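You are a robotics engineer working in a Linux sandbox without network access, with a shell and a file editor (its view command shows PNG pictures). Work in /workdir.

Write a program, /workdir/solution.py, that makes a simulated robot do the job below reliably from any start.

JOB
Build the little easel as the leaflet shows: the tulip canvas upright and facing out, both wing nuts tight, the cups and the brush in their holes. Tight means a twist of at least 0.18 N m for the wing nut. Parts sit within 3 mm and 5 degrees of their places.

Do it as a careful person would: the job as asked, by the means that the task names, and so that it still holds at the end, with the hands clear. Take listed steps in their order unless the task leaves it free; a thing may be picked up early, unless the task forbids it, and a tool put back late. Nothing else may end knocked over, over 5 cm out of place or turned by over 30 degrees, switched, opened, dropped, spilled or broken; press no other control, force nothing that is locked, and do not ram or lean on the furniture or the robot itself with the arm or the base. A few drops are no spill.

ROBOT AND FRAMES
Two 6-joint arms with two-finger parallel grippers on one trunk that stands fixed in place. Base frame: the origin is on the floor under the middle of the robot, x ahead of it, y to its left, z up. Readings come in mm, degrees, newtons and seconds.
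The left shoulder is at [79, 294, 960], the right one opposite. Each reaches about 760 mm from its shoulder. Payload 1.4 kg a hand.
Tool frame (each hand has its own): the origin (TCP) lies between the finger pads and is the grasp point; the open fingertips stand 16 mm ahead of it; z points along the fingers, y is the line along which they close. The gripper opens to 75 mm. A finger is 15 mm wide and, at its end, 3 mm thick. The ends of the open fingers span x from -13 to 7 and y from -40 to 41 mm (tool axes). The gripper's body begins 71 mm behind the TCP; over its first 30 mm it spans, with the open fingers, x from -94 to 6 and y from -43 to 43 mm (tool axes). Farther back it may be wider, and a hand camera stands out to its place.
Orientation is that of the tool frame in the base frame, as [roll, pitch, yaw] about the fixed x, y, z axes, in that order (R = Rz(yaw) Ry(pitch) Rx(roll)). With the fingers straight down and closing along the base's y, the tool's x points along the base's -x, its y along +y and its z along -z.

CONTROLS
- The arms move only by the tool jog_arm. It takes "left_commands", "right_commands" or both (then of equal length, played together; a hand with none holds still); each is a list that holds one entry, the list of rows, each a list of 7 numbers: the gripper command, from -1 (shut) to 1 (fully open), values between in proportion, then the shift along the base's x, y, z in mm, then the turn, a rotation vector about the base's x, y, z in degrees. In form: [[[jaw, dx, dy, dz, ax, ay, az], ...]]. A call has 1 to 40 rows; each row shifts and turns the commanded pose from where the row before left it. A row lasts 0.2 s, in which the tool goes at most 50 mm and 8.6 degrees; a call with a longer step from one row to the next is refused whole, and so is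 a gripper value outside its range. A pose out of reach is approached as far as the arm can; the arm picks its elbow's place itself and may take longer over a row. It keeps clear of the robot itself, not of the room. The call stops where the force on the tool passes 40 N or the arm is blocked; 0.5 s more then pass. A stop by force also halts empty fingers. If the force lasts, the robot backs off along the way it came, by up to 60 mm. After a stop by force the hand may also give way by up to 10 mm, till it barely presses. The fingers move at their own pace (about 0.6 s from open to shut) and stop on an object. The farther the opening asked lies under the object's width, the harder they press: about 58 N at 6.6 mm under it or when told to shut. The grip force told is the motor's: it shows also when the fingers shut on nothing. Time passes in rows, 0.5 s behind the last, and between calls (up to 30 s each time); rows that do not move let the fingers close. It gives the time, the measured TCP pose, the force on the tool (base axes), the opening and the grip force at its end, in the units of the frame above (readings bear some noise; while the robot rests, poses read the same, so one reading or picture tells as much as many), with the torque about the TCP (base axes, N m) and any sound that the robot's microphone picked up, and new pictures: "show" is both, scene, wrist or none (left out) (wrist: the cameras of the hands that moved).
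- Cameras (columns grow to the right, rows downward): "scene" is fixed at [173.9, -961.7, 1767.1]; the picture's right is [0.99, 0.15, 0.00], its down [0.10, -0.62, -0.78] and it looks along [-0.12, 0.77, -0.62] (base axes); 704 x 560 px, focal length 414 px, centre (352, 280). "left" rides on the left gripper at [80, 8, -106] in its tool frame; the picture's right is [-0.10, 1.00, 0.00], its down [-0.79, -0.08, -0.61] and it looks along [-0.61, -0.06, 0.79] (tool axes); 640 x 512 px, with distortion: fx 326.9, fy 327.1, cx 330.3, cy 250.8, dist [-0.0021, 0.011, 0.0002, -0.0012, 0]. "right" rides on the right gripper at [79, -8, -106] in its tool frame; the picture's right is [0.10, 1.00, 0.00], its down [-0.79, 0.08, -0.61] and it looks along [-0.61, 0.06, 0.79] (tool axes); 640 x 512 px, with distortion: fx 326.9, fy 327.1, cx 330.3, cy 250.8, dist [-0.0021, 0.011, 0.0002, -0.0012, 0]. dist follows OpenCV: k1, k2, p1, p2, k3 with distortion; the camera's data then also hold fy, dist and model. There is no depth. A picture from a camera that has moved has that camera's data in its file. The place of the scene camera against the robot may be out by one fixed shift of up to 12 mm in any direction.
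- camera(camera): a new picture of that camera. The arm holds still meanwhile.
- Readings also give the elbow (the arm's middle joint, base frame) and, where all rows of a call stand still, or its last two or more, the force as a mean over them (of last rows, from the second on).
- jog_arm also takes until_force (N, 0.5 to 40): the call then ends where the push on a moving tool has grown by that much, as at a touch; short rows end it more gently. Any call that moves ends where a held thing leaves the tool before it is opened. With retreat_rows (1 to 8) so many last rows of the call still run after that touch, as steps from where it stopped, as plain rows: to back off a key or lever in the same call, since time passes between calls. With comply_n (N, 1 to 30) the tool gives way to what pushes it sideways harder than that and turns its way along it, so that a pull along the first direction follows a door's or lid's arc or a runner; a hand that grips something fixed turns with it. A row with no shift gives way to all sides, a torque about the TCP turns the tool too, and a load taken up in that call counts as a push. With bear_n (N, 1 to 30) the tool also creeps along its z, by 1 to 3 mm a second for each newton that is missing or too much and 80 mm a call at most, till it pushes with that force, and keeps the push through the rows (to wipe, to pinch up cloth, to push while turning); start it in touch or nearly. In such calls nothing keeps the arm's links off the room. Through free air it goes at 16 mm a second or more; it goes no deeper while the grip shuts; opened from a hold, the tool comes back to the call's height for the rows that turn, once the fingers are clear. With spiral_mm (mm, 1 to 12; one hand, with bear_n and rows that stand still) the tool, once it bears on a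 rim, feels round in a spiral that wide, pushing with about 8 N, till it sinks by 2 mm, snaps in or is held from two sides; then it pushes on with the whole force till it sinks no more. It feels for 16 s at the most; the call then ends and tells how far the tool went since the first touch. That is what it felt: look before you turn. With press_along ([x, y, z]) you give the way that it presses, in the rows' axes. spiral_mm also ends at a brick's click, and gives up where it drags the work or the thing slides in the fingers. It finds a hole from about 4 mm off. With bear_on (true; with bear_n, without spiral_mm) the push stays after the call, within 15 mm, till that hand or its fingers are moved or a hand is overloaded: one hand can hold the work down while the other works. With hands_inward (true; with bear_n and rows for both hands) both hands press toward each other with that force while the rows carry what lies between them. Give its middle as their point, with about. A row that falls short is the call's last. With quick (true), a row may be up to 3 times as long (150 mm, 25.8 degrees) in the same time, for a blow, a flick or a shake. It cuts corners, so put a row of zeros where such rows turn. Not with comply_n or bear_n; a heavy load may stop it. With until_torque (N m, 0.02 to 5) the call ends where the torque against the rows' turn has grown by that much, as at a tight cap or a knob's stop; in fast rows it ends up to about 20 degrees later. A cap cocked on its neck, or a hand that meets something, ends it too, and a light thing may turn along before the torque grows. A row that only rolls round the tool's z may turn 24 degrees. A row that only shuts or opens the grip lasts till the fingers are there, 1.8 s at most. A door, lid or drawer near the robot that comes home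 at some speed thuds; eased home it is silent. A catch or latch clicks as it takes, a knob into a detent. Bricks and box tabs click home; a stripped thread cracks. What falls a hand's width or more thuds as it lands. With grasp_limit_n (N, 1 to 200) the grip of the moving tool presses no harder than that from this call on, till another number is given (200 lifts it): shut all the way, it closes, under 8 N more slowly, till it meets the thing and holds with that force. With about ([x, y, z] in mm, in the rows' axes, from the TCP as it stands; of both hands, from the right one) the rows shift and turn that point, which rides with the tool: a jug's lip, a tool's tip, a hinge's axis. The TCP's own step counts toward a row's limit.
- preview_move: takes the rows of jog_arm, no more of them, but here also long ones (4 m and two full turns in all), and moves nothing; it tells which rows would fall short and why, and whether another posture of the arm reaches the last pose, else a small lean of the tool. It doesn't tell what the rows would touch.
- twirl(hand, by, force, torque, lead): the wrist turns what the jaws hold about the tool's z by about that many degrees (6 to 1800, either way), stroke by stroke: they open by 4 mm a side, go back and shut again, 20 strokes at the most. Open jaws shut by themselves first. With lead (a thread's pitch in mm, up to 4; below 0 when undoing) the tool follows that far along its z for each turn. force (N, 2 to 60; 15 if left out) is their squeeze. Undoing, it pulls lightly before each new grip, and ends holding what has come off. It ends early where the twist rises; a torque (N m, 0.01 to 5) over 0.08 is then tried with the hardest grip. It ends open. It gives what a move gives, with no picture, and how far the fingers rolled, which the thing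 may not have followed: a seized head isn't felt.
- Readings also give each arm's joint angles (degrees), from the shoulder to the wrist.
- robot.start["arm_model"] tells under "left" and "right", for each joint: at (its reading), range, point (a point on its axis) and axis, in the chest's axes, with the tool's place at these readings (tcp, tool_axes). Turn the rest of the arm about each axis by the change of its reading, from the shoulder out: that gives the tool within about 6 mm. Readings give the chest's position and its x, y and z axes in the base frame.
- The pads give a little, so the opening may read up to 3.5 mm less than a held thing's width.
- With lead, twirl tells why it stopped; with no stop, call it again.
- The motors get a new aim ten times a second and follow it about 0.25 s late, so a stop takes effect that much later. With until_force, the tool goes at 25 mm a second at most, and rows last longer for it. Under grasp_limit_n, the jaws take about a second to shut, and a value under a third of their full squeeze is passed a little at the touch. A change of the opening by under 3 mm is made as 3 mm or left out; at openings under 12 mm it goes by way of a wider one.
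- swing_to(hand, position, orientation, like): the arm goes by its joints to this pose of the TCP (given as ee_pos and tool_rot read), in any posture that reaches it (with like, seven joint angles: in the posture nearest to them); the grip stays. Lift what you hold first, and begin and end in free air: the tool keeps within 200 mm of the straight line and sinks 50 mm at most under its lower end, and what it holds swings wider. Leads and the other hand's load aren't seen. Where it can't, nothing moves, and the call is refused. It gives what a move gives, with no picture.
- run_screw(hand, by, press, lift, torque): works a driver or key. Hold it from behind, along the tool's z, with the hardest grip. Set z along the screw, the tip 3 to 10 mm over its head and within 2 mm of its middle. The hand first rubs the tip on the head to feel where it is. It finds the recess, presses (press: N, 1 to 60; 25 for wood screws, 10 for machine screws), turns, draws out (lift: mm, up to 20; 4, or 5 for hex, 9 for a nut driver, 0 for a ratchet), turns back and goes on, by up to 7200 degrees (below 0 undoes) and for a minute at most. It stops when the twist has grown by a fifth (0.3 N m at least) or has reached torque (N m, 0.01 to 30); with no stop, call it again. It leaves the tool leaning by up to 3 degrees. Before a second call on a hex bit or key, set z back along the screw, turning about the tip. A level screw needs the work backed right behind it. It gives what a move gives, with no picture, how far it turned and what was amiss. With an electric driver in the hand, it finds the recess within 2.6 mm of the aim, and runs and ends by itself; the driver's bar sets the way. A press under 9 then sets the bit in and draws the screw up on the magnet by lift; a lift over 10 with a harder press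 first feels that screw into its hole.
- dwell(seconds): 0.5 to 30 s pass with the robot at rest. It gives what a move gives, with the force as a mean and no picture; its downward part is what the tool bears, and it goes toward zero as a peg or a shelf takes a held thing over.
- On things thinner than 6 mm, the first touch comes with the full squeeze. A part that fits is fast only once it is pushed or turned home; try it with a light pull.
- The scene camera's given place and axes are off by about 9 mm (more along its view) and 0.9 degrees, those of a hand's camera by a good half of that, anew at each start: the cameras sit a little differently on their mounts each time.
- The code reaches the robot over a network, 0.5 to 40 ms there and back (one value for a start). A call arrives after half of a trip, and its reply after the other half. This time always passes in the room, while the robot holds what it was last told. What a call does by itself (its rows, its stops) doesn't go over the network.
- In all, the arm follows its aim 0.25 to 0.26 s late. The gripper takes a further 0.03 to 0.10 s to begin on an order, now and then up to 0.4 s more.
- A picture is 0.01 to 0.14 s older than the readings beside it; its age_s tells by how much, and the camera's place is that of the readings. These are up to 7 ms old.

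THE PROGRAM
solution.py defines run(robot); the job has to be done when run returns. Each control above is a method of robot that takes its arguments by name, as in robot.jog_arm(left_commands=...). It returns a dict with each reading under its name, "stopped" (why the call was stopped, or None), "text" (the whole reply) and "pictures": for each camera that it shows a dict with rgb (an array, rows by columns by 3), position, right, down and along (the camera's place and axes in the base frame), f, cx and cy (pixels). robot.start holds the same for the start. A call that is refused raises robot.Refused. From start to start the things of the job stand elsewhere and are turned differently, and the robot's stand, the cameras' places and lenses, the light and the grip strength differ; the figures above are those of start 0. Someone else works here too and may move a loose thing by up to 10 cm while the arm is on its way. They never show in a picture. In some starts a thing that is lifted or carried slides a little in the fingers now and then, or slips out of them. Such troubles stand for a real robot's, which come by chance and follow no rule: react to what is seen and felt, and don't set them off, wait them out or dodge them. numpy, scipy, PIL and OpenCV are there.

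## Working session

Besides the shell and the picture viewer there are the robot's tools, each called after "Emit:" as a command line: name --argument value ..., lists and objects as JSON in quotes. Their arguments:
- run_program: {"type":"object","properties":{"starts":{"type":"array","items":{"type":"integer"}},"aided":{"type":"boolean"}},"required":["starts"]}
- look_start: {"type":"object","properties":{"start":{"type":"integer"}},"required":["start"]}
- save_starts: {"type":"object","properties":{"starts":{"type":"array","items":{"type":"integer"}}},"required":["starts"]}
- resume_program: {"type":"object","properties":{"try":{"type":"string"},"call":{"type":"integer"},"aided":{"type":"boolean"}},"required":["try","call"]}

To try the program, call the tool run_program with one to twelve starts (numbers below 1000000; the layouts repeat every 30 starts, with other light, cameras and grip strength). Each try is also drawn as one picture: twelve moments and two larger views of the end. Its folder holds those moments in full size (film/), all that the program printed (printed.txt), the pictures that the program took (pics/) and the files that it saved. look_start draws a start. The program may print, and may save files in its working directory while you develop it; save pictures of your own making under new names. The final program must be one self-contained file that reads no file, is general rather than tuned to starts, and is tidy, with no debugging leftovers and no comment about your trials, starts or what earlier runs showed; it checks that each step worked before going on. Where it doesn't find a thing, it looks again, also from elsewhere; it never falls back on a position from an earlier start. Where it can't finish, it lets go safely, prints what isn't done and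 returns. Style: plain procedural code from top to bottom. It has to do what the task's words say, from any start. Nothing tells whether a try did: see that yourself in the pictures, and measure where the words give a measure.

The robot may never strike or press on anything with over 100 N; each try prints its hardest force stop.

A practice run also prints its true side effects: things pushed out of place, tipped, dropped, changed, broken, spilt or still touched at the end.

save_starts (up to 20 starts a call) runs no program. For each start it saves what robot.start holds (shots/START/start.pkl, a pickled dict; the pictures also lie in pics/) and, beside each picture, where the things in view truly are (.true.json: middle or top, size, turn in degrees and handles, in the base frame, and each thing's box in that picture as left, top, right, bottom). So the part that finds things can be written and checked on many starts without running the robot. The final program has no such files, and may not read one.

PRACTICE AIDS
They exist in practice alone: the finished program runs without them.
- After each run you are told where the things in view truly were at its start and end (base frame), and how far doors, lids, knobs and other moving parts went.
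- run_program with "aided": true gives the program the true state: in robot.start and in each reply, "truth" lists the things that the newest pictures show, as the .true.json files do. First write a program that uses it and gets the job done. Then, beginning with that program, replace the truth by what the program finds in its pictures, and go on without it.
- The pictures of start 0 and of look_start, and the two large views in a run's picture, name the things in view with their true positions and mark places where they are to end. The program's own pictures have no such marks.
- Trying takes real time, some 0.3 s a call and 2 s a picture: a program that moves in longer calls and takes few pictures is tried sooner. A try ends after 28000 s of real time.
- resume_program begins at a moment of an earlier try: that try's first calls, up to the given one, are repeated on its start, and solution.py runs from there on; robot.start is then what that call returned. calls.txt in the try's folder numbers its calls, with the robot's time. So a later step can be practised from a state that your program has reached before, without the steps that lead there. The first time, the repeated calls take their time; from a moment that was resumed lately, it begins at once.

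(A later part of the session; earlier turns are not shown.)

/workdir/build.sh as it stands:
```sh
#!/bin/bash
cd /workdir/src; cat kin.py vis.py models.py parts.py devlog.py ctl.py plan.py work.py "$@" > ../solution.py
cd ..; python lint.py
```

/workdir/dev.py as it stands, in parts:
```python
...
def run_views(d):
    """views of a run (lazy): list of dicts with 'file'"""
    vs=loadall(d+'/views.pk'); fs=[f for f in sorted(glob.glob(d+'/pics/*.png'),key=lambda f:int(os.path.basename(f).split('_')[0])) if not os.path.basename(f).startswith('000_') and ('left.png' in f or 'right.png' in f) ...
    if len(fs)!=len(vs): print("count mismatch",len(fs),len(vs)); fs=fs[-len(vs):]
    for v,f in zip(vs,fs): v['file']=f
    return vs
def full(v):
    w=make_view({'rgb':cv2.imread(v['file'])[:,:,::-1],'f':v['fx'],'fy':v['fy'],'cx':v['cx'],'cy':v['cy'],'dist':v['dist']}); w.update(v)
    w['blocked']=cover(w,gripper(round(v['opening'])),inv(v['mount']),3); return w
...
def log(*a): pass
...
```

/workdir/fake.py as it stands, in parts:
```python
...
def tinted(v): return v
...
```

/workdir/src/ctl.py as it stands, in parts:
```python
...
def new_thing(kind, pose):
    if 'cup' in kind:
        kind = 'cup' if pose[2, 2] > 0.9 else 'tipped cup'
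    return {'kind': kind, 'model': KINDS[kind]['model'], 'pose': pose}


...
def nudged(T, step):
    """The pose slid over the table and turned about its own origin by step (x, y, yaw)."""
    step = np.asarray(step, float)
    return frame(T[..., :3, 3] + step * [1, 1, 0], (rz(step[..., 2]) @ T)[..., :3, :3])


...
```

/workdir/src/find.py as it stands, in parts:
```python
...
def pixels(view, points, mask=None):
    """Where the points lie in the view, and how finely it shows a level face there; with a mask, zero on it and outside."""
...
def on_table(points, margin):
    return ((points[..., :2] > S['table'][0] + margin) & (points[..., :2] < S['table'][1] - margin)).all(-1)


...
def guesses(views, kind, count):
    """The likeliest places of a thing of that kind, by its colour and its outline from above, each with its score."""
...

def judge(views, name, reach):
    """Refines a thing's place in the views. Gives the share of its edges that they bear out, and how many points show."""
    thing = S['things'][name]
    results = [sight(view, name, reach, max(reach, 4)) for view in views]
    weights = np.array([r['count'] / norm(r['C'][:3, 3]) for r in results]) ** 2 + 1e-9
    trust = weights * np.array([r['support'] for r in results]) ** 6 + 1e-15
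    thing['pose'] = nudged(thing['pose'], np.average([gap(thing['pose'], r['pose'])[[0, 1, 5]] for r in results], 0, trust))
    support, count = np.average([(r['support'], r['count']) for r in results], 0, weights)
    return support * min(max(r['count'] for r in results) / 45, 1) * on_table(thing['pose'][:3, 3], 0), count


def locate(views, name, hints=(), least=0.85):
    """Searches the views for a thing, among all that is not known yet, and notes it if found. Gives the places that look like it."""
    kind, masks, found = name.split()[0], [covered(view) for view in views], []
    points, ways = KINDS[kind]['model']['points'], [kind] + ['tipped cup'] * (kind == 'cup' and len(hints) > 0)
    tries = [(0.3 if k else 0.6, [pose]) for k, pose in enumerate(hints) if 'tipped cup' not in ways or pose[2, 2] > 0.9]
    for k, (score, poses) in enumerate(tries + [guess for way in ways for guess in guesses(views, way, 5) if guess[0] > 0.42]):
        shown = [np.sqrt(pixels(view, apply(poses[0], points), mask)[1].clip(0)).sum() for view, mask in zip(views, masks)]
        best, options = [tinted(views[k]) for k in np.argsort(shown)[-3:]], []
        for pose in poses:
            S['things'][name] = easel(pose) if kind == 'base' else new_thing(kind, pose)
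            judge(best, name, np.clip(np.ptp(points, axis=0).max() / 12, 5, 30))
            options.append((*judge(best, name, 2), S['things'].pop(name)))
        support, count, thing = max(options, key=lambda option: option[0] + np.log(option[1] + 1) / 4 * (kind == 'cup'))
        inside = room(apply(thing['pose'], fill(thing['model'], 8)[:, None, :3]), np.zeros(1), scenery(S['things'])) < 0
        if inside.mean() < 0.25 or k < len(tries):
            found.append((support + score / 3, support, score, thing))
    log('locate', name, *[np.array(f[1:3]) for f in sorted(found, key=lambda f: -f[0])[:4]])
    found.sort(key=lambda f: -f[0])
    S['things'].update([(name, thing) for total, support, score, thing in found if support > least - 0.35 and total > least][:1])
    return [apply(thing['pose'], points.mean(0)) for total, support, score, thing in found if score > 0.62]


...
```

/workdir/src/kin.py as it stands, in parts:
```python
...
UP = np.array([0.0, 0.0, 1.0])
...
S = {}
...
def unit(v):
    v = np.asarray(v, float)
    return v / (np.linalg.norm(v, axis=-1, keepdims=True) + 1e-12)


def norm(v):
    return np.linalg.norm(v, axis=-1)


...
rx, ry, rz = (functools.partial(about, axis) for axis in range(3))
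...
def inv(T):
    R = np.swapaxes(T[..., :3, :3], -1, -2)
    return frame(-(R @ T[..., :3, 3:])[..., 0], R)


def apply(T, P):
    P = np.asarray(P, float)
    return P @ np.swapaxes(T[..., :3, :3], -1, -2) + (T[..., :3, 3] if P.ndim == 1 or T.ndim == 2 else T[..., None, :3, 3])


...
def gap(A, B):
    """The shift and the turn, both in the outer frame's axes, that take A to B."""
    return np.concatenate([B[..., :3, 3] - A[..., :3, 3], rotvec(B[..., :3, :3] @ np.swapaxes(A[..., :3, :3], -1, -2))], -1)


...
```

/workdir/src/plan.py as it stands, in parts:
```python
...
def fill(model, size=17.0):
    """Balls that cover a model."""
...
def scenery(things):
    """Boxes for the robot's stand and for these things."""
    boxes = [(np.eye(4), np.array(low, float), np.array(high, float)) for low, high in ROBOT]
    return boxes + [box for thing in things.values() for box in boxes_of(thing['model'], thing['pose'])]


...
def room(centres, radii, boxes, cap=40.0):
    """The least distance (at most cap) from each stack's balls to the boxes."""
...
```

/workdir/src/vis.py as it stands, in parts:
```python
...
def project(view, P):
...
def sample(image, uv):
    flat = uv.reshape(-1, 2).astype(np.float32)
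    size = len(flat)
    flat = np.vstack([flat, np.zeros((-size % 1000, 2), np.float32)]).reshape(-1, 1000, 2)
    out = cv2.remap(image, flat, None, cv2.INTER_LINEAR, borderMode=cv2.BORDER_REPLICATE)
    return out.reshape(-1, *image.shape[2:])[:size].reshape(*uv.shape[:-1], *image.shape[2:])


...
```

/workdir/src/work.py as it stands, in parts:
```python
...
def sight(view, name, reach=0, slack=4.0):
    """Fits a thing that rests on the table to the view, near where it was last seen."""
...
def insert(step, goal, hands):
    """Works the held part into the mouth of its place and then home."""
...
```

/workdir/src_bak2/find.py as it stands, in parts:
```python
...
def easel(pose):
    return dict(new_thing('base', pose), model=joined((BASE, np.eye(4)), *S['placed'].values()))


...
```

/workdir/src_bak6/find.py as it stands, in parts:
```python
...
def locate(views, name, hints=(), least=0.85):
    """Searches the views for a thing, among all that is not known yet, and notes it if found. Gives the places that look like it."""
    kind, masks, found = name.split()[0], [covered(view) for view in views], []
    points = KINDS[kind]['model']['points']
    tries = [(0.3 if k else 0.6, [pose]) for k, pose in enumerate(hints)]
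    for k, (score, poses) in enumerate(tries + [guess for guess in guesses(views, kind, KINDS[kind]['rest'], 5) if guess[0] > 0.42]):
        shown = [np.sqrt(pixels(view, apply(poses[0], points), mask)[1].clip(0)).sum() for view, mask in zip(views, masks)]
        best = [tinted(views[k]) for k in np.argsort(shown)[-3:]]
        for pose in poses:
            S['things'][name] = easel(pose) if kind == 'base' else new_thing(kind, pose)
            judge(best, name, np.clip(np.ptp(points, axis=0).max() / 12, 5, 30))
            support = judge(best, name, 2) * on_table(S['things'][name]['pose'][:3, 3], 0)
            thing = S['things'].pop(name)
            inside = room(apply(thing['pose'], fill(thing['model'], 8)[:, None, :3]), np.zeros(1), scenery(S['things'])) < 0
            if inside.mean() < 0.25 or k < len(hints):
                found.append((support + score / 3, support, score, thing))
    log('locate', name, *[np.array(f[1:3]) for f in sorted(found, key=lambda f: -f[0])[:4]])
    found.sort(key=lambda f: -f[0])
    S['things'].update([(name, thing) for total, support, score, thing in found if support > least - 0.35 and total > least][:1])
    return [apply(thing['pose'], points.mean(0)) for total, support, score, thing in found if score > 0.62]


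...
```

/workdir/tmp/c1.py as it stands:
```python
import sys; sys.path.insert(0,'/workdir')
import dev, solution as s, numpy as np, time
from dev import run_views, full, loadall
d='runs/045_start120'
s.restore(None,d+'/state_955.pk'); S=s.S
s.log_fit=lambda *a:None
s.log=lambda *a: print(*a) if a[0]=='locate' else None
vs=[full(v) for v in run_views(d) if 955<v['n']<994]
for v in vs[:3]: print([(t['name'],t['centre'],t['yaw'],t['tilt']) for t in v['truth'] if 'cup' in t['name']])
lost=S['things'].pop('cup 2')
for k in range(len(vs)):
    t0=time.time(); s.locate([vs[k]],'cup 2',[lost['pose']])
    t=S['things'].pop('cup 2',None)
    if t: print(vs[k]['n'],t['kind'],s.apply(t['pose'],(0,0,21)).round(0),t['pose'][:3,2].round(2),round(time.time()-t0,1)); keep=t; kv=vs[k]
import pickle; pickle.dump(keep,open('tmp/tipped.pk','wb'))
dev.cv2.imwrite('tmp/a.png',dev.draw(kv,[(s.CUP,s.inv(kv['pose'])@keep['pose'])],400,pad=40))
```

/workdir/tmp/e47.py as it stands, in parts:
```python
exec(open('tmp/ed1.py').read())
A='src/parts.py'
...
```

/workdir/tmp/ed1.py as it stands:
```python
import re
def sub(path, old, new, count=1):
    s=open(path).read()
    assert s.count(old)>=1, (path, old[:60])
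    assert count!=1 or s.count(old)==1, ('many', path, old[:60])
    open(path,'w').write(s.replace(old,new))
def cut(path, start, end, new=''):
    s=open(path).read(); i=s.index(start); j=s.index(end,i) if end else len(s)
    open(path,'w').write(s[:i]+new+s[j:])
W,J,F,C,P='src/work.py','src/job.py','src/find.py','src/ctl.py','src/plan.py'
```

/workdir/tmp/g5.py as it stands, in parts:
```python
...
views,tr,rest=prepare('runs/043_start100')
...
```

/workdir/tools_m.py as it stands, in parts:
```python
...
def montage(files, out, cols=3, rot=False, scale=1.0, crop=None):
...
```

```bash
cd /workdir; export OMP_NUM_THREADS=1; cat > tmp/c2.py <<'E'
import sys; sys.path.insert(0,'/workdir')
import dev, solution as s, numpy as np, cv2
from dev import run_views, full, montage
d='runs/045_start120'
ims=[]
for v in run_views(d):
    if v['n'] in (958,960,962,966,972,982,984,989):
        v=full(v); u=s.project(v,s.apply(s.inv(v['pose']),[(614,72,757)]))[0].astype(int); r=60
        im=np.pad(v['rgb'][:,:,::-1].astype(np.uint8),((r,r),(r,r),(0,0)))[u[1]:u[1]+2*r,u[0]:u[0]+2*r][::-1,::-1]
        im=cv2.resize(np.ascontiguousarray(im),(320,320),interpolation=cv2.INTER_CUBIC); cv2.putText(im,'%d %s'%(v['n'],v['pose'][:3,3].round(0)),(3,14),0,0.5,(0,255,255),1); ims.append(im)
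montage(ims,'tmp/a.png',4)
E
python tmp/c2.py; cat src/vis.py | sed -n 95,265p
```

```text
                     view['cy'] + view['fy'] * (y * g + 2 * p2 * x * y + p1 * (r2 + 2 * y * y))], -1)


def sample(image, uv):
    flat = uv.reshape(-1, 2).astype(np.float32)
    size = len(flat)
    flat = np.vstack([flat, np.zeros((-size % 1000, 2), np.float32)]).reshape(-1, 1000, 2)
    out = cv2.remap(image, flat, None, cv2.INTER_LINEAR, borderMode=cv2.BORDER_REPLICATE)
    return out.reshape(-1, *image.shape[2:])[:size].reshape(*uv.shape[:-1], *image.shape[2:])


def make_view(picture):
    rgb = np.asarray(picture['rgb'])
    light = (cv2.GaussianBlur(np.float32(rgb), (0, 0), 0.7) / 255) ** GAMMA
    level = cv2.GaussianBlur(light.mean(2), (0, 0), 2.5)[..., None] + 0.16 ** GAMMA
    gx = cv2.Scharr(light, -1, 1, 0) / 32 / level / GAMMA
    gy = cv2.Scharr(light, -1, 0, 1) / 32 / level / GAMMA
    return {'rgb': rgb, 'gx': gx, 'gy': gy, 'fx': picture['f'], 'fy': picture.get('fy', picture['f']),
            'cx': picture['cx'], 'cy': picture['cy'], 'dist': picture.get('dist', np.zeros(5)),
            'blocked': np.zeros(rgb.shape[:2], np.uint8)}


def tinted(view):
    """The view with the edges of colour added, which still show where shade leaves little contrast."""
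    level = np.log(cv2.GaussianBlur(np.float32(view['rgb']), (0, 0), 0.7) + 15)
    tint = level[..., ::2] - level[..., 1:2]
    return dict(view, **{key: np.dstack([view[key], cv2.Scharr(tint, -1, *way) / 32]) for key, way in (('gx', (1, 0)), ('gy', (0, 1)))})


def contour(view, model, C, others=()):
    """The model's visible edge points and tangents (model frame) for its pose C in the camera's frame."""
    eye = inv(C)[:3, 3]
    points, tangents, ids = [model['points']], [model['tangents']], [model['ids']]
    for k, (a, b, radius) in enumerate(model['rods']):
        axis, length = unit(b - a), np.linalg.norm(b - a)
        away = (eye - a) - axis * ((eye - a) @ axis)
        c = min(radius / (np.linalg.norm(away) + 1e-9), 1)
        t = np.linspace(1, length - 1, int(np.clip(length / model['step'], 5, 30)))[:, None]
        for sign in (-1, 1):
            points.append(a + t * axis + radius * (c * unit(away) + sign * np.sqrt(1 - c * c) * np.cross(axis, unit(away))))
            tangents.append(axis + 0 * t)
            ids.append(np.full(len(t), 1000 + 2 * k + (sign > 0)))
    points, tangents, ids = np.vstack(points), np.vstack(tangents), np.concatenate(ids)
    P = apply(C, points)
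    uv = project(view, P)
    height, width = view['blocked'].shape
    keep = (P[:, 2] > 20) & (uv > 4).all(1) & (uv < [width - 5, height - 5]).all(1)
    keep &= np.linalg.norm(np.cross(tangents, unit(points - eye)), axis=1) > 0.2
    keep[keep] = ~hidden(points[keep], eye, model['solids'], -0.15)
    for other, D in others:
        back = inv(D)
        keep[keep] = ~hidden(apply(back, P[keep]), back[:3, 3], other['solids'], other.get('margin', -0.15))
    keep[keep] = view['blocked'][uv[keep, 1].astype(int), uv[keep, 0].astype(int)] == 0
    return points[keep], tangents[keep], ids[keep]


def image_edges(view, C, points, tangents):
    uv = project(view, apply(C, points))
    along = unit(project(view, apply(C, points + 0.2 * tangents)) - uv)
    return uv, np.stack([-along[:, 1], along[:, 0]], 1)


def strength(view, uv, normal):
    gx, gy = sample(view['gx'], uv), sample(view['gy'], uv)
    nx, ny = np.float32(normal[..., :1]), np.float32(normal[..., 1:])
    return [np.sqrt(np.einsum('...k,...k', part, part) / 3) for part in (gx * nx + gy * ny, gy * nx - gx * ny)]


def find_edges(view, uv, normal, reach):
    """For each point the offsets (px) and weights of the picture's edges along its normal."""
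    s = np.arange(-reach - 1, reach + 1.01, 1.0)
    across, along = strength(view, uv[:, None] + s[:, None] * normal[:, None], normal[:, None])
    a, b, c = across[:, :-2], across[:, 1:-1], across[:, 2:]
    peak = (b > a) & (b >= c) & (b > 1.5 * along[:, 1:-1])
    offsets = s[1:-1] + np.clip(0.5 * (a - c) / np.minimum(a - 2 * b + c, -1e-9), -0.5, 0.5)
    return offsets, peak * np.clip((b - 0.012) / 0.07, 0, 1)


def slope(view, C, points, normal):
    """How the points' offsets along their normals change with a shift (mm) and turn (deg) in the model's frame."""
    P = apply(C, points)
    gx, gy = view['fx'] * normal[:, 0] / P[:, 2], view['fy'] * normal[:, 1] / P[:, 2]
    g = np.stack([gx, gy, -(gx * P[:, 0] + gy * P[:, 1]) / P[:, 2]], 1) @ C[:3, :3]
    return np.hstack([g, np.radians(np.cross(points, g))])


def best_shift(view, model, C, reach, others=()):
    """Moves the model across the picture by up to reach px to where its edges find most support."""
    points, tangents, _ = contour(view, model, C, others)
    if len(points) < 8:
        return C
    pick = slice(None, None, max(1, len(points) // 150))
    uv, normal = image_edges(view, C, points[pick], tangents[pick])
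    s = np.arange(-reach, reach + 0.1, 1.5)
    shifts = np.stack(np.meshgrid(s, s), -1).reshape(-1, 2)
    across, along = strength(view, uv + shifts[:, None], normal)
    score = np.clip(across - along, 0, 0.1).mean(1) * (1 - 0.15 * (shifts ** 2).sum(1) / reach ** 2)
    du, dv = shifts[score.argmax()]
    middle = apply(C, points.mean(0))
    goal = middle + np.array([du / view['fx'], dv / view['fy'], 0]) * middle[2]
    axis = np.cross(unit(middle), unit(goal))
    return frame(R=rot(np.degrees(axis))) @ C


def fit(view, model, C, spread, others=(), widths=(4, 2.5, 1.5, 1, 0.8), prior=None):
    """Fits the model's pose in the camera's frame to the picture's edges; spread is the prior's (mm, deg)."""
    prior = C if prior is None else prior
    hold = np.diag(1 / np.square(spread)) if np.ndim(spread) == 1 else spread
    result = {'C': C, 'support': 0.0, 'count': 0, 'info': np.zeros((6, 6))}
    for width in widths:
        points, tangents, ids = contour(view, model, C, others)
        if len(points) < 8:
            return result
        uv, normal = image_edges(view, C, points, tangents)
        offsets, weights = find_edges(view, uv, normal, int(2.5 * width + 1))
        J = slope(view, C, points, normal)
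        away = untwist(inv(prior) @ C)
        x = np.zeros(6)
        for _ in range(4):
            w = weights * np.exp(-0.5 * ((offsets - (J @ x)[:, None]) / width) ** 2)
            total = w.sum(1)
            goal = (w * offsets).sum(1) / (total + 1e-9)
            trust = total / (total + 0.3)
            info = (J * trust[:, None]).T @ J / 2.0
            x = np.linalg.solve(info + hold, J.T @ (trust * goal) / 2.0 - hold @ away)
        C = C @ twist(x)
    near = (np.minimum(2 * weights, 1) * (np.abs(offsets - (J @ x)[:, None]) < 1.3)).max(1)
    return {'C': C, 'support': near.mean(), 'count': len(points), 'info': info,
            'ids': ids, 'miss': goal - J @ x, 'trust': trust, 'J': J, 'points': points}


def cover(view, model, C, grow=0, mask=None):
    """The picture's pixels that the model's bodies cover."""
    mask = np.zeros(view['blocked'].shape, np.uint8) if mask is None else mask
    own = np.zeros_like(mask)
    for body in model['solids']:
        P = apply(C, body['corners'])
        if P[:, 2].min() > 5:
            uv = np.clip(project(view, P), -2000, 2500)
            cv2.fillConvexPoly(own, cv2.convexHull(np.round(uv * 4).astype(np.int32)), 1, shift=2)
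    if grow:
        kernel = cv2.getStructuringElement(cv2.MORPH_ELLIPSE, (2 * abs(grow) + 1,) * 2)
        own = cv2.dilate(own, kernel) if grow > 0 else cv2.erode(own, kernel)
    return mask | own


def fit_views(items, C, spread, widths=(3, 2, 1.5, 1, 0.8)):
    """Fits one pose to several (view, model) pairs."""
    prior, hold = C, np.diag(1 / np.square(spread))
    for width in widths:
        results = [fit(view, model, C, spread, widths=(width,)) for view, model in items]
        info = sum(r['info'] for r in results)
        pull = sum((r['info'] + hold) @ untwist(inv(C) @ r['C']) for r in results)
        C = C @ twist(np.linalg.solve(info + hold, pull - hold @ untwist(inv(prior) @ C)))
    return C, np.mean([r['support'] for r in results])


def find_mount(hand, views):
    """Where the hand's camera truly sits, from the fingers' outline at several openings."""
    C = inv(mount(hand))
    across, deep = np.arange(-11, 11.1, 1.0), np.arange(-21, 21.1, 1.5)
    shifts = np.stack(np.meshgrid(across, across, deep), -1).reshape(-1, 3)
    items = [(view, finger_edges(hand, view['opening'])) for view in views]
    score = 0
    for view, model in items:
        points, tangents = model['points'][::4], model['tangents'][::4]
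        normal = image_edges(view, C, points, tangents)[1]
        a, b = strength(view, project(view, apply(C, points) + shifts[:, None]), normal)
        score = score + np.clip(a - b, 0, 0.15).mean(1)
    C, support = fit_views(items, frame(shifts[score.argmax()]) @ C, [3, 3, 3, 0.5, 0.5, 0.5])
    return inv(C), support
```

View /workdir/tmp/a.png

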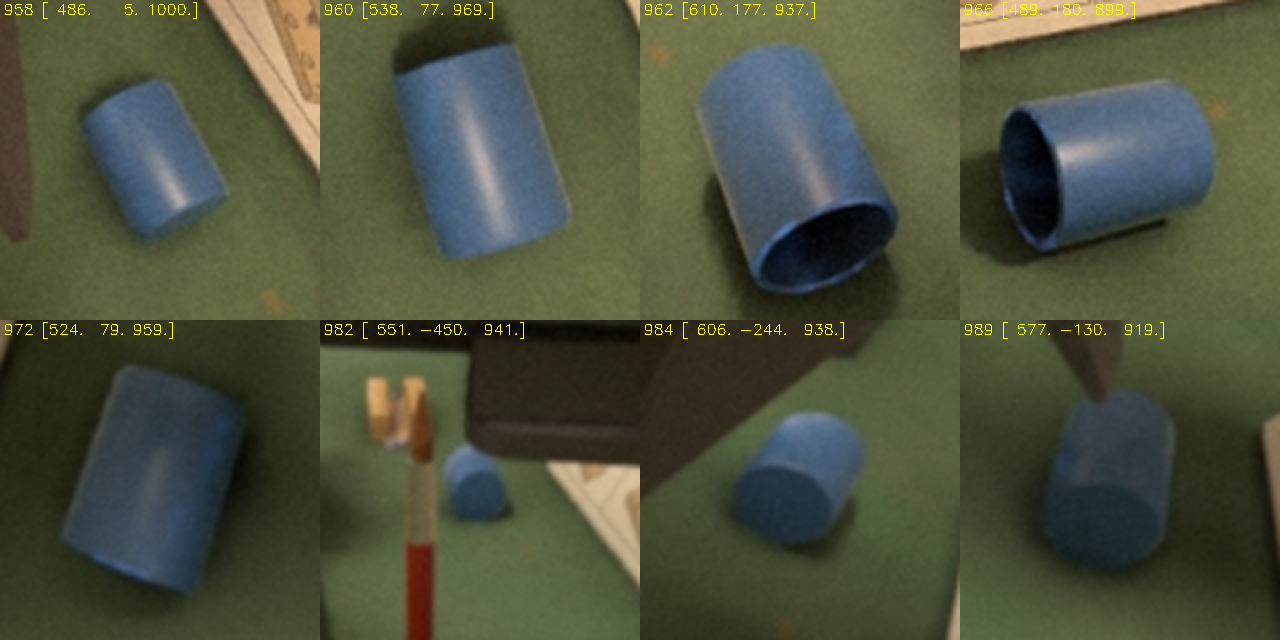

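```bash
cd /workdir; export OMP_NUM_THREADS=1; cat > tmp/e48.py <<'E'
exec(open('tmp/ed1.py').read())
cut(F,"def judge(","def locate(",'''def mouth_shown(view, pose):
    """Over 0 if the cup's end in view is as the pose has it, dark if open and bright if closed; 0 if no end shows."""
    eye = unit(apply(inv(pose), view['pose'][:3, 3]) - 21 * UP)
    side = apply(rz(np.arange(-50, 51, 10)), 16.5 * unit(eye * [1, 1, 0]) + 21 * UP)
    uv, weight = pixels(view, apply(pose, np.vstack([(0, 0, 42 * (eye[2] > 0)), side])), view['blocked'])
    blue = sample(np.float32(view['rgb'][..., 2]), uv)
    log('mouth', eye[2], blue[0] / np.median(blue[1:]), weight[0])
    return eye[2] * (0.4 * np.median(blue[1:]) - blue[0]) * (abs(eye[2]) > 0.35 and weight[0] > 0.4)


def judge(views, name, reach):
    """Refines a thing's place in the views. Gives the share of its edges that they bear out."""
    thing = S['things'][name]
    results = [sight(view, name, reach, max(reach, 4)) for view in views]
    weights = np.array([r['count'] / norm(r['C'][:3, 3]) for r in results]) ** 2 + 1e-9
    trust = weights * np.array([r['support'] for r in results]) ** 6 + 1e-15
    thing['pose'] = nudged(thing['pose'], np.average([gap(thing['pose'], r['pose'])[[0, 1, 5]] for r in results], 0, trust))
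    if thing['kind'] == 'tipped cup' and sum(mouth_shown(view, thing['pose']) for view in views) <= 0:
        return 0
    return np.average([r['support'] for r in results], 0, weights) * min(max(r['count'] for r in results) / 45, 1)


''')
cut(F,"    tries = [(0.3 if k","    log('locate'",'''    tries = [(0.3 if k else 0.6, [pose]) for k, pose in enumerate(hints)]
    for k, (score, poses) in enumerate(tries + [guess for way in ways for guess in guesses(views, way, 5) if guess[0] > 0.42]):
        shown = [np.sqrt(pixels(view, apply(poses[0], points), mask)[1].clip(0)).sum() for view, mask in zip(views, masks)]
        best = [tinted(views[k]) for k in np.argsort(shown)[-3:]]
        for pose in poses:
            S['things'][name] = easel(pose) if kind == 'base' else new_thing(kind, pose)
            judge(best, name, np.clip(np.ptp(points, axis=0).max() / 12, 5, 30))
            support = judge(best, name, 2) * on_table(S['things'][name]['pose'][:3, 3], 0)
            thing = S['things'].pop(name)
            inside = room(apply(thing['pose'], fill(thing['model'], 8)[:, None, :3]), np.zeros(1), scenery(S['things'])) < 0
            if inside.mean() < 0.25 or k < len(hints):
                found.append((support + score / 3, support, score, thing))
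''')
E
python tmp/e48.py && ./build.sh find.py job.py; sed -i "s/if a\[0\]=='locate'/if a[0]=='mouth' and abs(a[1])>.3 and a[3]>.2/" tmp/c1.py; python tmp/c1.py | awk '$1=="mouth"{printf "(%.2f %.2f %.1f) ",$2,$3,$4; next}{print}' | cut -c1-600
```

```text
[('dipper cup', [614.0, 72.0, 757.0], -179.0, 90), ('dipper cup', [301.0, -260.0, 761.0], 176.0, 0)]
[('dipper cup', [614.0, 72.0, 757.0], -179.0, 90), ('dipper cup', [301.0, -260.0, 761.0], 176.0, 0)]
[('dipper cup', [614.0, 72.0, 757.0], -179.0, 90), ('dipper cup', [301.0, -260.0, 761.0], 176.0, 0)]
(-0.32 1.26 1.0) (0.37 2.48 1.0) (0.41 2.18 0.9) (-0.39 0.93 1.3) (-0.41 0.88 1.3) (0.40 0.88 1.3) (0.40 0.90 1.3) (0.43 0.80 1.2) (0.40 0.91 1.3) (-0.40 0.83 1.3) (-0.39 0.88 1.3) (0.30 1.10 1.7) (0.31 1.08 1.7) (-0.33 1.10 1.7) (-0.32 1.08 1.7) (0.50 0.10 2.0) (0.50 0.10 2.0) (-0.50 0.10 2.0) (-0.50 0.10 2.0) (0.45 0.19 2.2) (0.45 0.18 2.2) (-0.45 0.19 2.2) (-0.46 0.17 2.2) (0.55 0.81 1.9) (0.55 0.81 1.9) (-0.55 0.84 1.9) (-0.55 0.84 1.9) 962 tipped cup [616.  71. 756.] [-0.  1.  0.] 1.3
(0.51 0.24 1.4) (0.51 0.24 1.4) (-0.51 0.24 1.4) (-0.51 0.25 1.4) (0.48 0.19 1.6) (0.48 0.19 1.6) (-0.51 0.27 1.4) (-0.51 0.25 1.4) (0.55 1.20 1.3) (0.55 1.19 1.3) (-0.56 1.21 1.3) (-0.56 1.19 1.3) (0.78 1.29 0.4) (0.69 0.51 0.3) (-0.79 1.39 0.4) (-0.73 0.56 0.3) 966 tipped cup [616.  74. 756.] [-0.03  1.    0.  ] 1.4
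(0.70 1.72 0.4) (0.64 0.40 0.4) (-0.65 0.66 0.4) (-0.71 1.37 0.4) (-0.47 2.66 0.9) (-0.47 3.13 0.9) (0.45 2.92 0.9) (0.44 2.99 0.9) (-0.58 1.38 0.8) (-0.59 1.40 0.8) (0.56 1.57 0.7) (0.56 1.33 0.7) (-0.61 0.30 1.2) (-0.61 0.30 1.2) (0.62 0.30 1.2) (0.62 0.30 1.2) (-0.62 1.11 0.9) (-0.62 1.06 0.9) (0.58 0.89 1.0) (0.57 0.92 1.0) (0.66 2.21 0.5) (0.66 2.22 0.5) (-0.66 2.25 0.5) (-0.66 2.25 0.5) (-0.53 0.92 0.8) (-0.52 1.04 0.8) (0.54 0.99 0.8) (0.53 1.06 0.8) (-0.46 1.77 2.1) (-0.46 2.03 2.1) (0.46 1.72 2.1) (0.46 2.12 2.1) (0.76 2.17 0.7) (0.76 2.42 0.7) (-0.77 1.93 0.7) (-0.77 1.91 0.7) (0.74 
```

```bash
cd /workdir; export OMP_NUM_THREADS=1; sed -i "s/if a\[0\]=='mouth' and abs(a\[1\])>.3 and a\[3\]>.2/if a[0]=='locate'/" tmp/c1.py; python tmp/c1.py | tail -n +4
```

```text
locate cup 2 [0.23 1.06] [0.22 1.06] [0.   1.58] [0.   1.58]
locate cup 2 [0.27 1.06] [0.25 1.06] [0.   1.62] [0.   1.62]
locate cup 2 [0.83 1.38] [0.38 1.32] [0.38 1.32] [0.32 0.84]
962 tipped cup [616.  71. 756.] [-0.  1.  0.] 1.3
locate cup 2 [0.07 0.6 ] [0.   0.46] [0.   0.46] [0.   0.42]
locate cup 2 [0.84 1.36] [0.35 0.92] [0.35 0.62] [0.22 0.76]
966 tipped cup [616.  74. 756.] [-0.03  1.    0.  ] 1.5
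locate cup 2 [0.33 0.51] [0.28 0.47] [0.26 0.47] [0.05 0.49]
locate cup 2 [0.27 1.09] [0.26 1.09] [0.   1.63] [0.   1.63]
locate cup 2 [0.2  0.62] [0.19 0.62] [0.17 0.47] [0.16 0.43]
locate cup 2 [0.14 0.51] [0.1  0.51] [0.1 0.5] [0.09 0.5 ]
locate cup 2 [0.16 0.44] [0.15 0.44] [0.  0.6] [0.05 0.43]
locate cup 2 [0.38 0.6 ] [0.24 0.5 ] [0.25 0.43] [0.25 0.42]
locate cup 2 [0.36 1.33] [0.36 1.33] [0.   1.25] [0.   1.25]
locate cup 2 [0.  0.6] [0.   0.47] [0.   0.47] [0.   0.43]
locate cup 2 [0.83 1.35] [0.83 0.97] [0.31 1.12] [0.3  1.12]
989 tipped cup [613.  73. 756.] [-0.02  1.    0.  ] 1.2
locate cup 2 [0.05 0.51] [0.  0.6] [0.01 0.45] [0.   0.45]
```

```bash
cd /workdir && ls && wc -l src/*.py solution.py && cat build.sh && cat simall.sh
```

```text
build.sh
dev.py
fake.py
jc.py
layouts
layouts_old
lg.py
lg.sh
lint.py
pics
runs
sf.py
shots
sim.py
simall.sh
solution.py
src
src_bak1
src_bak2
src_bak3
src_bak4
src_bak5
src_bak6
src_old
start0
tmp
tools_m.py
win.sh
zoom.py
   255 src/ctl.py
    28 src/dev0.py
    29 src/dev1.py
    65 src/dev2.py
    20 src/dev3.py
     9 src/dev4.py
    45 src/devlog.py
   287 src/find.py
   361 src/job.py
   185 src/kin.py
    61 src/models.py
    62 src/parts.py
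   134 src/plan.py
    20 src/t1.py
    59 src/t2.py
    24 src/t3.py
    16 src/t4.py
     7 src/t5.py
    33 src/t6.py
    53 src/t7.py
    26 src/t8.py
    28 src/t9.py
   265 src/vis.py
  1100 src/work.py
  2755 solution.py
  5927 total
#!/bin/bash
cd /workdir/src; cat kin.py vis.py models.py parts.py devlog.py ctl.py plan.py work.py "$@" > ../solution.py
cd ..; python lint.py
#!/bin/bash
export OMP_NUM_THREADS=1; cd /workdir
echo ${1:-$(seq 0 29)} | tr ', ' '\n\n' | xargs -P2 -I{} sh -c 'timeout 400 python sim.py {} > tmp/sim_{}.txt 2>&1'
for k in $(echo ${1:-$(seq 0 29)} | tr ',' ' '); do tail -2 tmp/sim_$k.txt | sed 's/array//; s/\[the [a-z0-9 ]* is out of reach\]/!/g'; done
```

```bash
cd /workdir && export OMP_NUM_THREADS=1 && cat sim.py && cat tmp/c1.py && cat tmp/g1.py && wc -c solution.py
```

```text
# offline planning test: python sim.py 0,1,2 [v]
exec(open('/workdir/fake.py').read())
def layout(k):
    now={'time':0}
    for h in SIDE:
        P=posture(h,250,480,1000,30,10); now.update({h+'_ee_pos':P[:3,3],h+'_tool_rot':Rotation.from_matrix(P[:3,:3]).as_euler('xyz',degrees=True),h+'_opening':75,h+'_gripper_force':0})
    begin(Fake(now)); S['things'],S['table']=pickle.load(open(f'layouts/{k}.pk','rb'))
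    v=pickle.load(open('tmp/cal_35.pk','rb'))[2][-1]
    for h in SIDE: S['blank'][h]=dict({k:v[k] for k in ('fx','fy','cx','cy','dist')},hand=h); S['blank'][h]['blocked']=np.zeros((512,640),np.uint8); S['blank'][h]['blocked']=cover(S['blank'][h],gripper(75),inv(S['mount'][h]),3)
def follow_base(*a): return True
def is_there(*a): return True
def see_fitted(view,name,step):
    t=S['things'][name]; t['looks']=t.get('looks',0)+1
    return frame(step['out']*(14 if t['looks']==1 else 0))@step['goal'],S['things']['base']['pose']
def study_base(*a): pass
def screw_down(name,step):
    c=both_hands(wrench_costs,step,without(name))[0]; OUT.append('wrench%.0f/%.0f'%tuple(c)); assert np.isfinite(c.min()); return True
def hunt(name): S['doubts'].discard(name)
def insert(step,goal,hands): settle(hands[0],way_in(step,goal,step['lead'])); glide(hands[0],way_in(step,goal,{'washer':3,'peg':14}.get(step['kind'],0)))
def watch(*a): return []
OUT=[]
def log(*a):
    if VERB[0] and a[0] not in('  settle','gripped','lifted'): print(round(time.time()-t0),*[round(float(x),2) if isinstance(x,(float,np.floating)) else x for x in a],flush=True)
    if a[0]=='=== MOVE': OUT.append('mv(%s %s %.0f%s)'%(a[1],a[2][0],a[3],' a%d'%a[4] if a[4] else ' DRAG%s'%a[5][:2].round() if a[5] is not None and len(a[5])==3 else ''))
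    if a[0]=='=== FIT': OUT.append('%s%s%.0f'%(a[1][:3],a[2][0].upper(),a[3]))
    if a[0]=='TROUBLE':
        OUT.append('[%s]'%a[1])
        if sum(o[0]=='[' for o in OUT)>2: raise a[1]
    if a[0]=='pinch': OUT.append('pinch%.0f/%.0f'%tuple(a[1]))
    if a[0]=='slid': OUT.append('slide')
def plot(extra=()):
    im=np.full((400,700,3),255,np.uint8)
    def px(P): return np.int32(np.c_[350-P[:,1]/2,440-P[:,0]/2])
    for n,t in list(S['things'].items())+list(extra):
        for b in t['model']['solids'][:(1 if n=='leaflet' else 99)]: cv2.polylines(im,[cv2.convexHull(px(apply(t['pose'],b['corners'])))],True,(0,0,0) if n else (0,0,255),1)
        if n=='base':
            for c,a,r in BASE['rings']: cv2.circle(im,tuple(px(apply(t['pose'],[c]))[0].tolist()),int(r/2),(255,0,0),1)
        cv2.putText(im,n,tuple(px(t['pose'][None,:3,3])[0].tolist()),0,.35,(0,120,0))
    cv2.rectangle(im,(350-218,440-82),(350+218,400),(128,128,128),-1)
    for x in range(200,801,100): cv2.putText(im,str(x),(0,440-x//2),0,.3,(0,0,0))
    for y in range(-600,601,100): cv2.putText(im,str(y),(340-y//2,10),0,.3,(0,0,0))
    return im
if __name__=='__main__':
  VERB[0]=len(sys.argv)>2
  for k in map(int,sys.argv[1].split(',')):
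    layout(k); t0=time.time(); OUT.clear()
    try:
        while S['done']<len(STEPS):
            if any(t["kind"]==STEPS[S['done']]['kind'] for t in S['things'].values()): finish_step()
            else: S['done']+=1; S['things']['base']=easel(S['things']['base']['pose']); OUT.append('-')
    except Trouble as e: pickle.dump({k:v for k,v in S.items() if k!='robot'},open(f'tmp/fail{k}.pk','wb')); OUT.append('FAILED %s'%e)
    print(k,'site' in S and (S['site'][:2,3].round(),round(float(yaw_of(S['site'])))),' '.join(OUT),'%.0fs'%(time.time()-t0),flush=True)
import sys; sys.path.insert(0,'/workdir')
import dev, solution as s, numpy as np, time
from dev import run_views, full, loadall
d='runs/045_start120'
s.restore(None,d+'/state_955.pk'); S=s.S
s.log_fit=lambda *a:None
s.log=lambda *a: print(*a) if a[0]=='locate' else None
vs=[full(v) for v in run_views(d) if 955<v['n']<994]
for v in vs[:3]: print([(t['name'],t['centre'],t['yaw'],t['tilt']) for t in v['truth'] if 'cup' in t['name']])
lost=S['things'].pop('cup 2')
for k in range(len(vs)):
    t0=time.time(); s.locate([vs[k]],'cup 2',[lost['pose']])
    t=S['things'].pop('cup 2',None)
    if t: print(vs[k]['n'],t['kind'],s.apply(t['pose'],(0,0,21)).round(0),t['pose'][:3,2].round(2),round(time.time()-t0,1)); keep=t; kv=vs[k]
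import pickle; pickle.dump(keep,open('tmp/tipped.pk','wb'))
dev.cv2.imwrite('tmp/a.png',dev.draw(kv,[(s.CUP,s.inv(kv['pose'])@keep['pose'])],400,pad=40))
# offline survey check: python tmp/g1.py DIR...
import sys,resource,time
exec(open('/workdir/dev.py').read())
for f in ('work','job'): exec(compile(open(f'src/{f}.py').read(),f'src/{f}.py','exec'))
LOG=[]
def log(*a): LOG.append(a)
def log_fit(*a): pass
TRUE={'easel base':('base',(0,0,-13)),'easel upright':('upright',(0,0,82.5)),'ledge peg':('peg',(0,-1,0)),'canvas ledge':('ledge',(0,-10.25,13)),'tulip canvas':('canvas',(0,0,45)),
'canvas clamp':('clamp',(0,-14.6,6)),'easel crossbar':('crossbar',(0,0,6)),'washer':('washer',(0,0,1)),'wing nut':('nut',(0,0,8)),'dipper cup':('cup',(0,0,21)),'red paintbrush':('brush',(0,0,65))}
def prepare(d,count=12):
    vs=run_views(d); S.clear()
    S.update(sights=[],marks=[],errors={h:ARM_USUAL.copy() for h in SIDE},mount={},things={},held=None,blank={},doubts=set(),failed=[],keep_off=[],table=np.array([[100,-820],[860,840]]),riding=None,prepared=0,done=0,unchecked=None,upset=False)
    now={}
    for h in SIDE:
        P=posture(h,250,480,1000,30,10); now.update({h+'_ee_pos':P[:3,3],h+'_tool_rot':Rotation.from_matrix(P[:3,:3]).as_euler('xyz',degrees=True),h+'_opening':75})
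    S['now']=now
    tr={}
    for v in vs:
        for t in v['truth'] or []: tr[(t['name'],tuple(t['centre']))]=t
    use=[]
    for h in SIDE:
        own=[v for v in vs if v['hand']==h]; S['mount'][h]=own[3]['mount']; use+=own[3:(9 if int(d[5:8])<37 else 10)]
    rest=[v for v in vs if not any(v is u for u in use) and v['n']>use[-1]['n']]
    views=[full(v) for v in use]
    for v in views: v['pose']=camera_pose(v['hand'],v['q'])
    find_table(views); learn_from_base(views); find_table(views)
    return views,list(tr.values()),rest
def report(tr):
    b=[t for t in tr if t['name']=='easel base'][0]; Wt=shift(*b['centre'])@shift(z=13)@rz(b['yaw']); X=Wt@inv(S['things']['base']['pose']); out=[]
    for n,t in S['things'].items():
        c=[(k,v[1]) for k,v in TRUE.items() if v[0]==t['kind']]
        if c:
            p=apply(X@t['pose'],c[0][1]); own=[q for q in tr if q['name']==c[0][0]]
            e=min([norm(p-q['centre']) for q in own]+[999])
            if e>(4 if t['kind']!='washer' else 14): out.append('%s off %.0f'%(n,e))
    return out
if __name__=='__main__':
  for d in sys.argv[1:]:
    t0=time.time(); LOG.clear(); views,tr,rest=prepare(d)
    for name in SOUGHT:
        locate(views,name)
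        if name in S['things']: add_contents(name,views)
    print(d[5:],'missing',[n for n in SOUGHT if n not in S['things']],report(tr),S['table'].ravel(),'%.0fs %dMB'%(time.time()-t0,resource.getrusage(0).ru_maxrss/1000),flush=True)
    print('    ',' '.join('%s%.2f/%.2f'%(a[1][:3],*a[2]) for a in LOG if a[0]=='locate' and len(a)>2))
    b=[t for t in tr if t['name']=='easel base'][0]; print('    frame',S['things']['base']['pose'][:2,3]-b['centre'][:2], round(float(wrap(yaw_of(S['things']['base']['pose'])-b['yaw'])),2))
140572 solution.py
```

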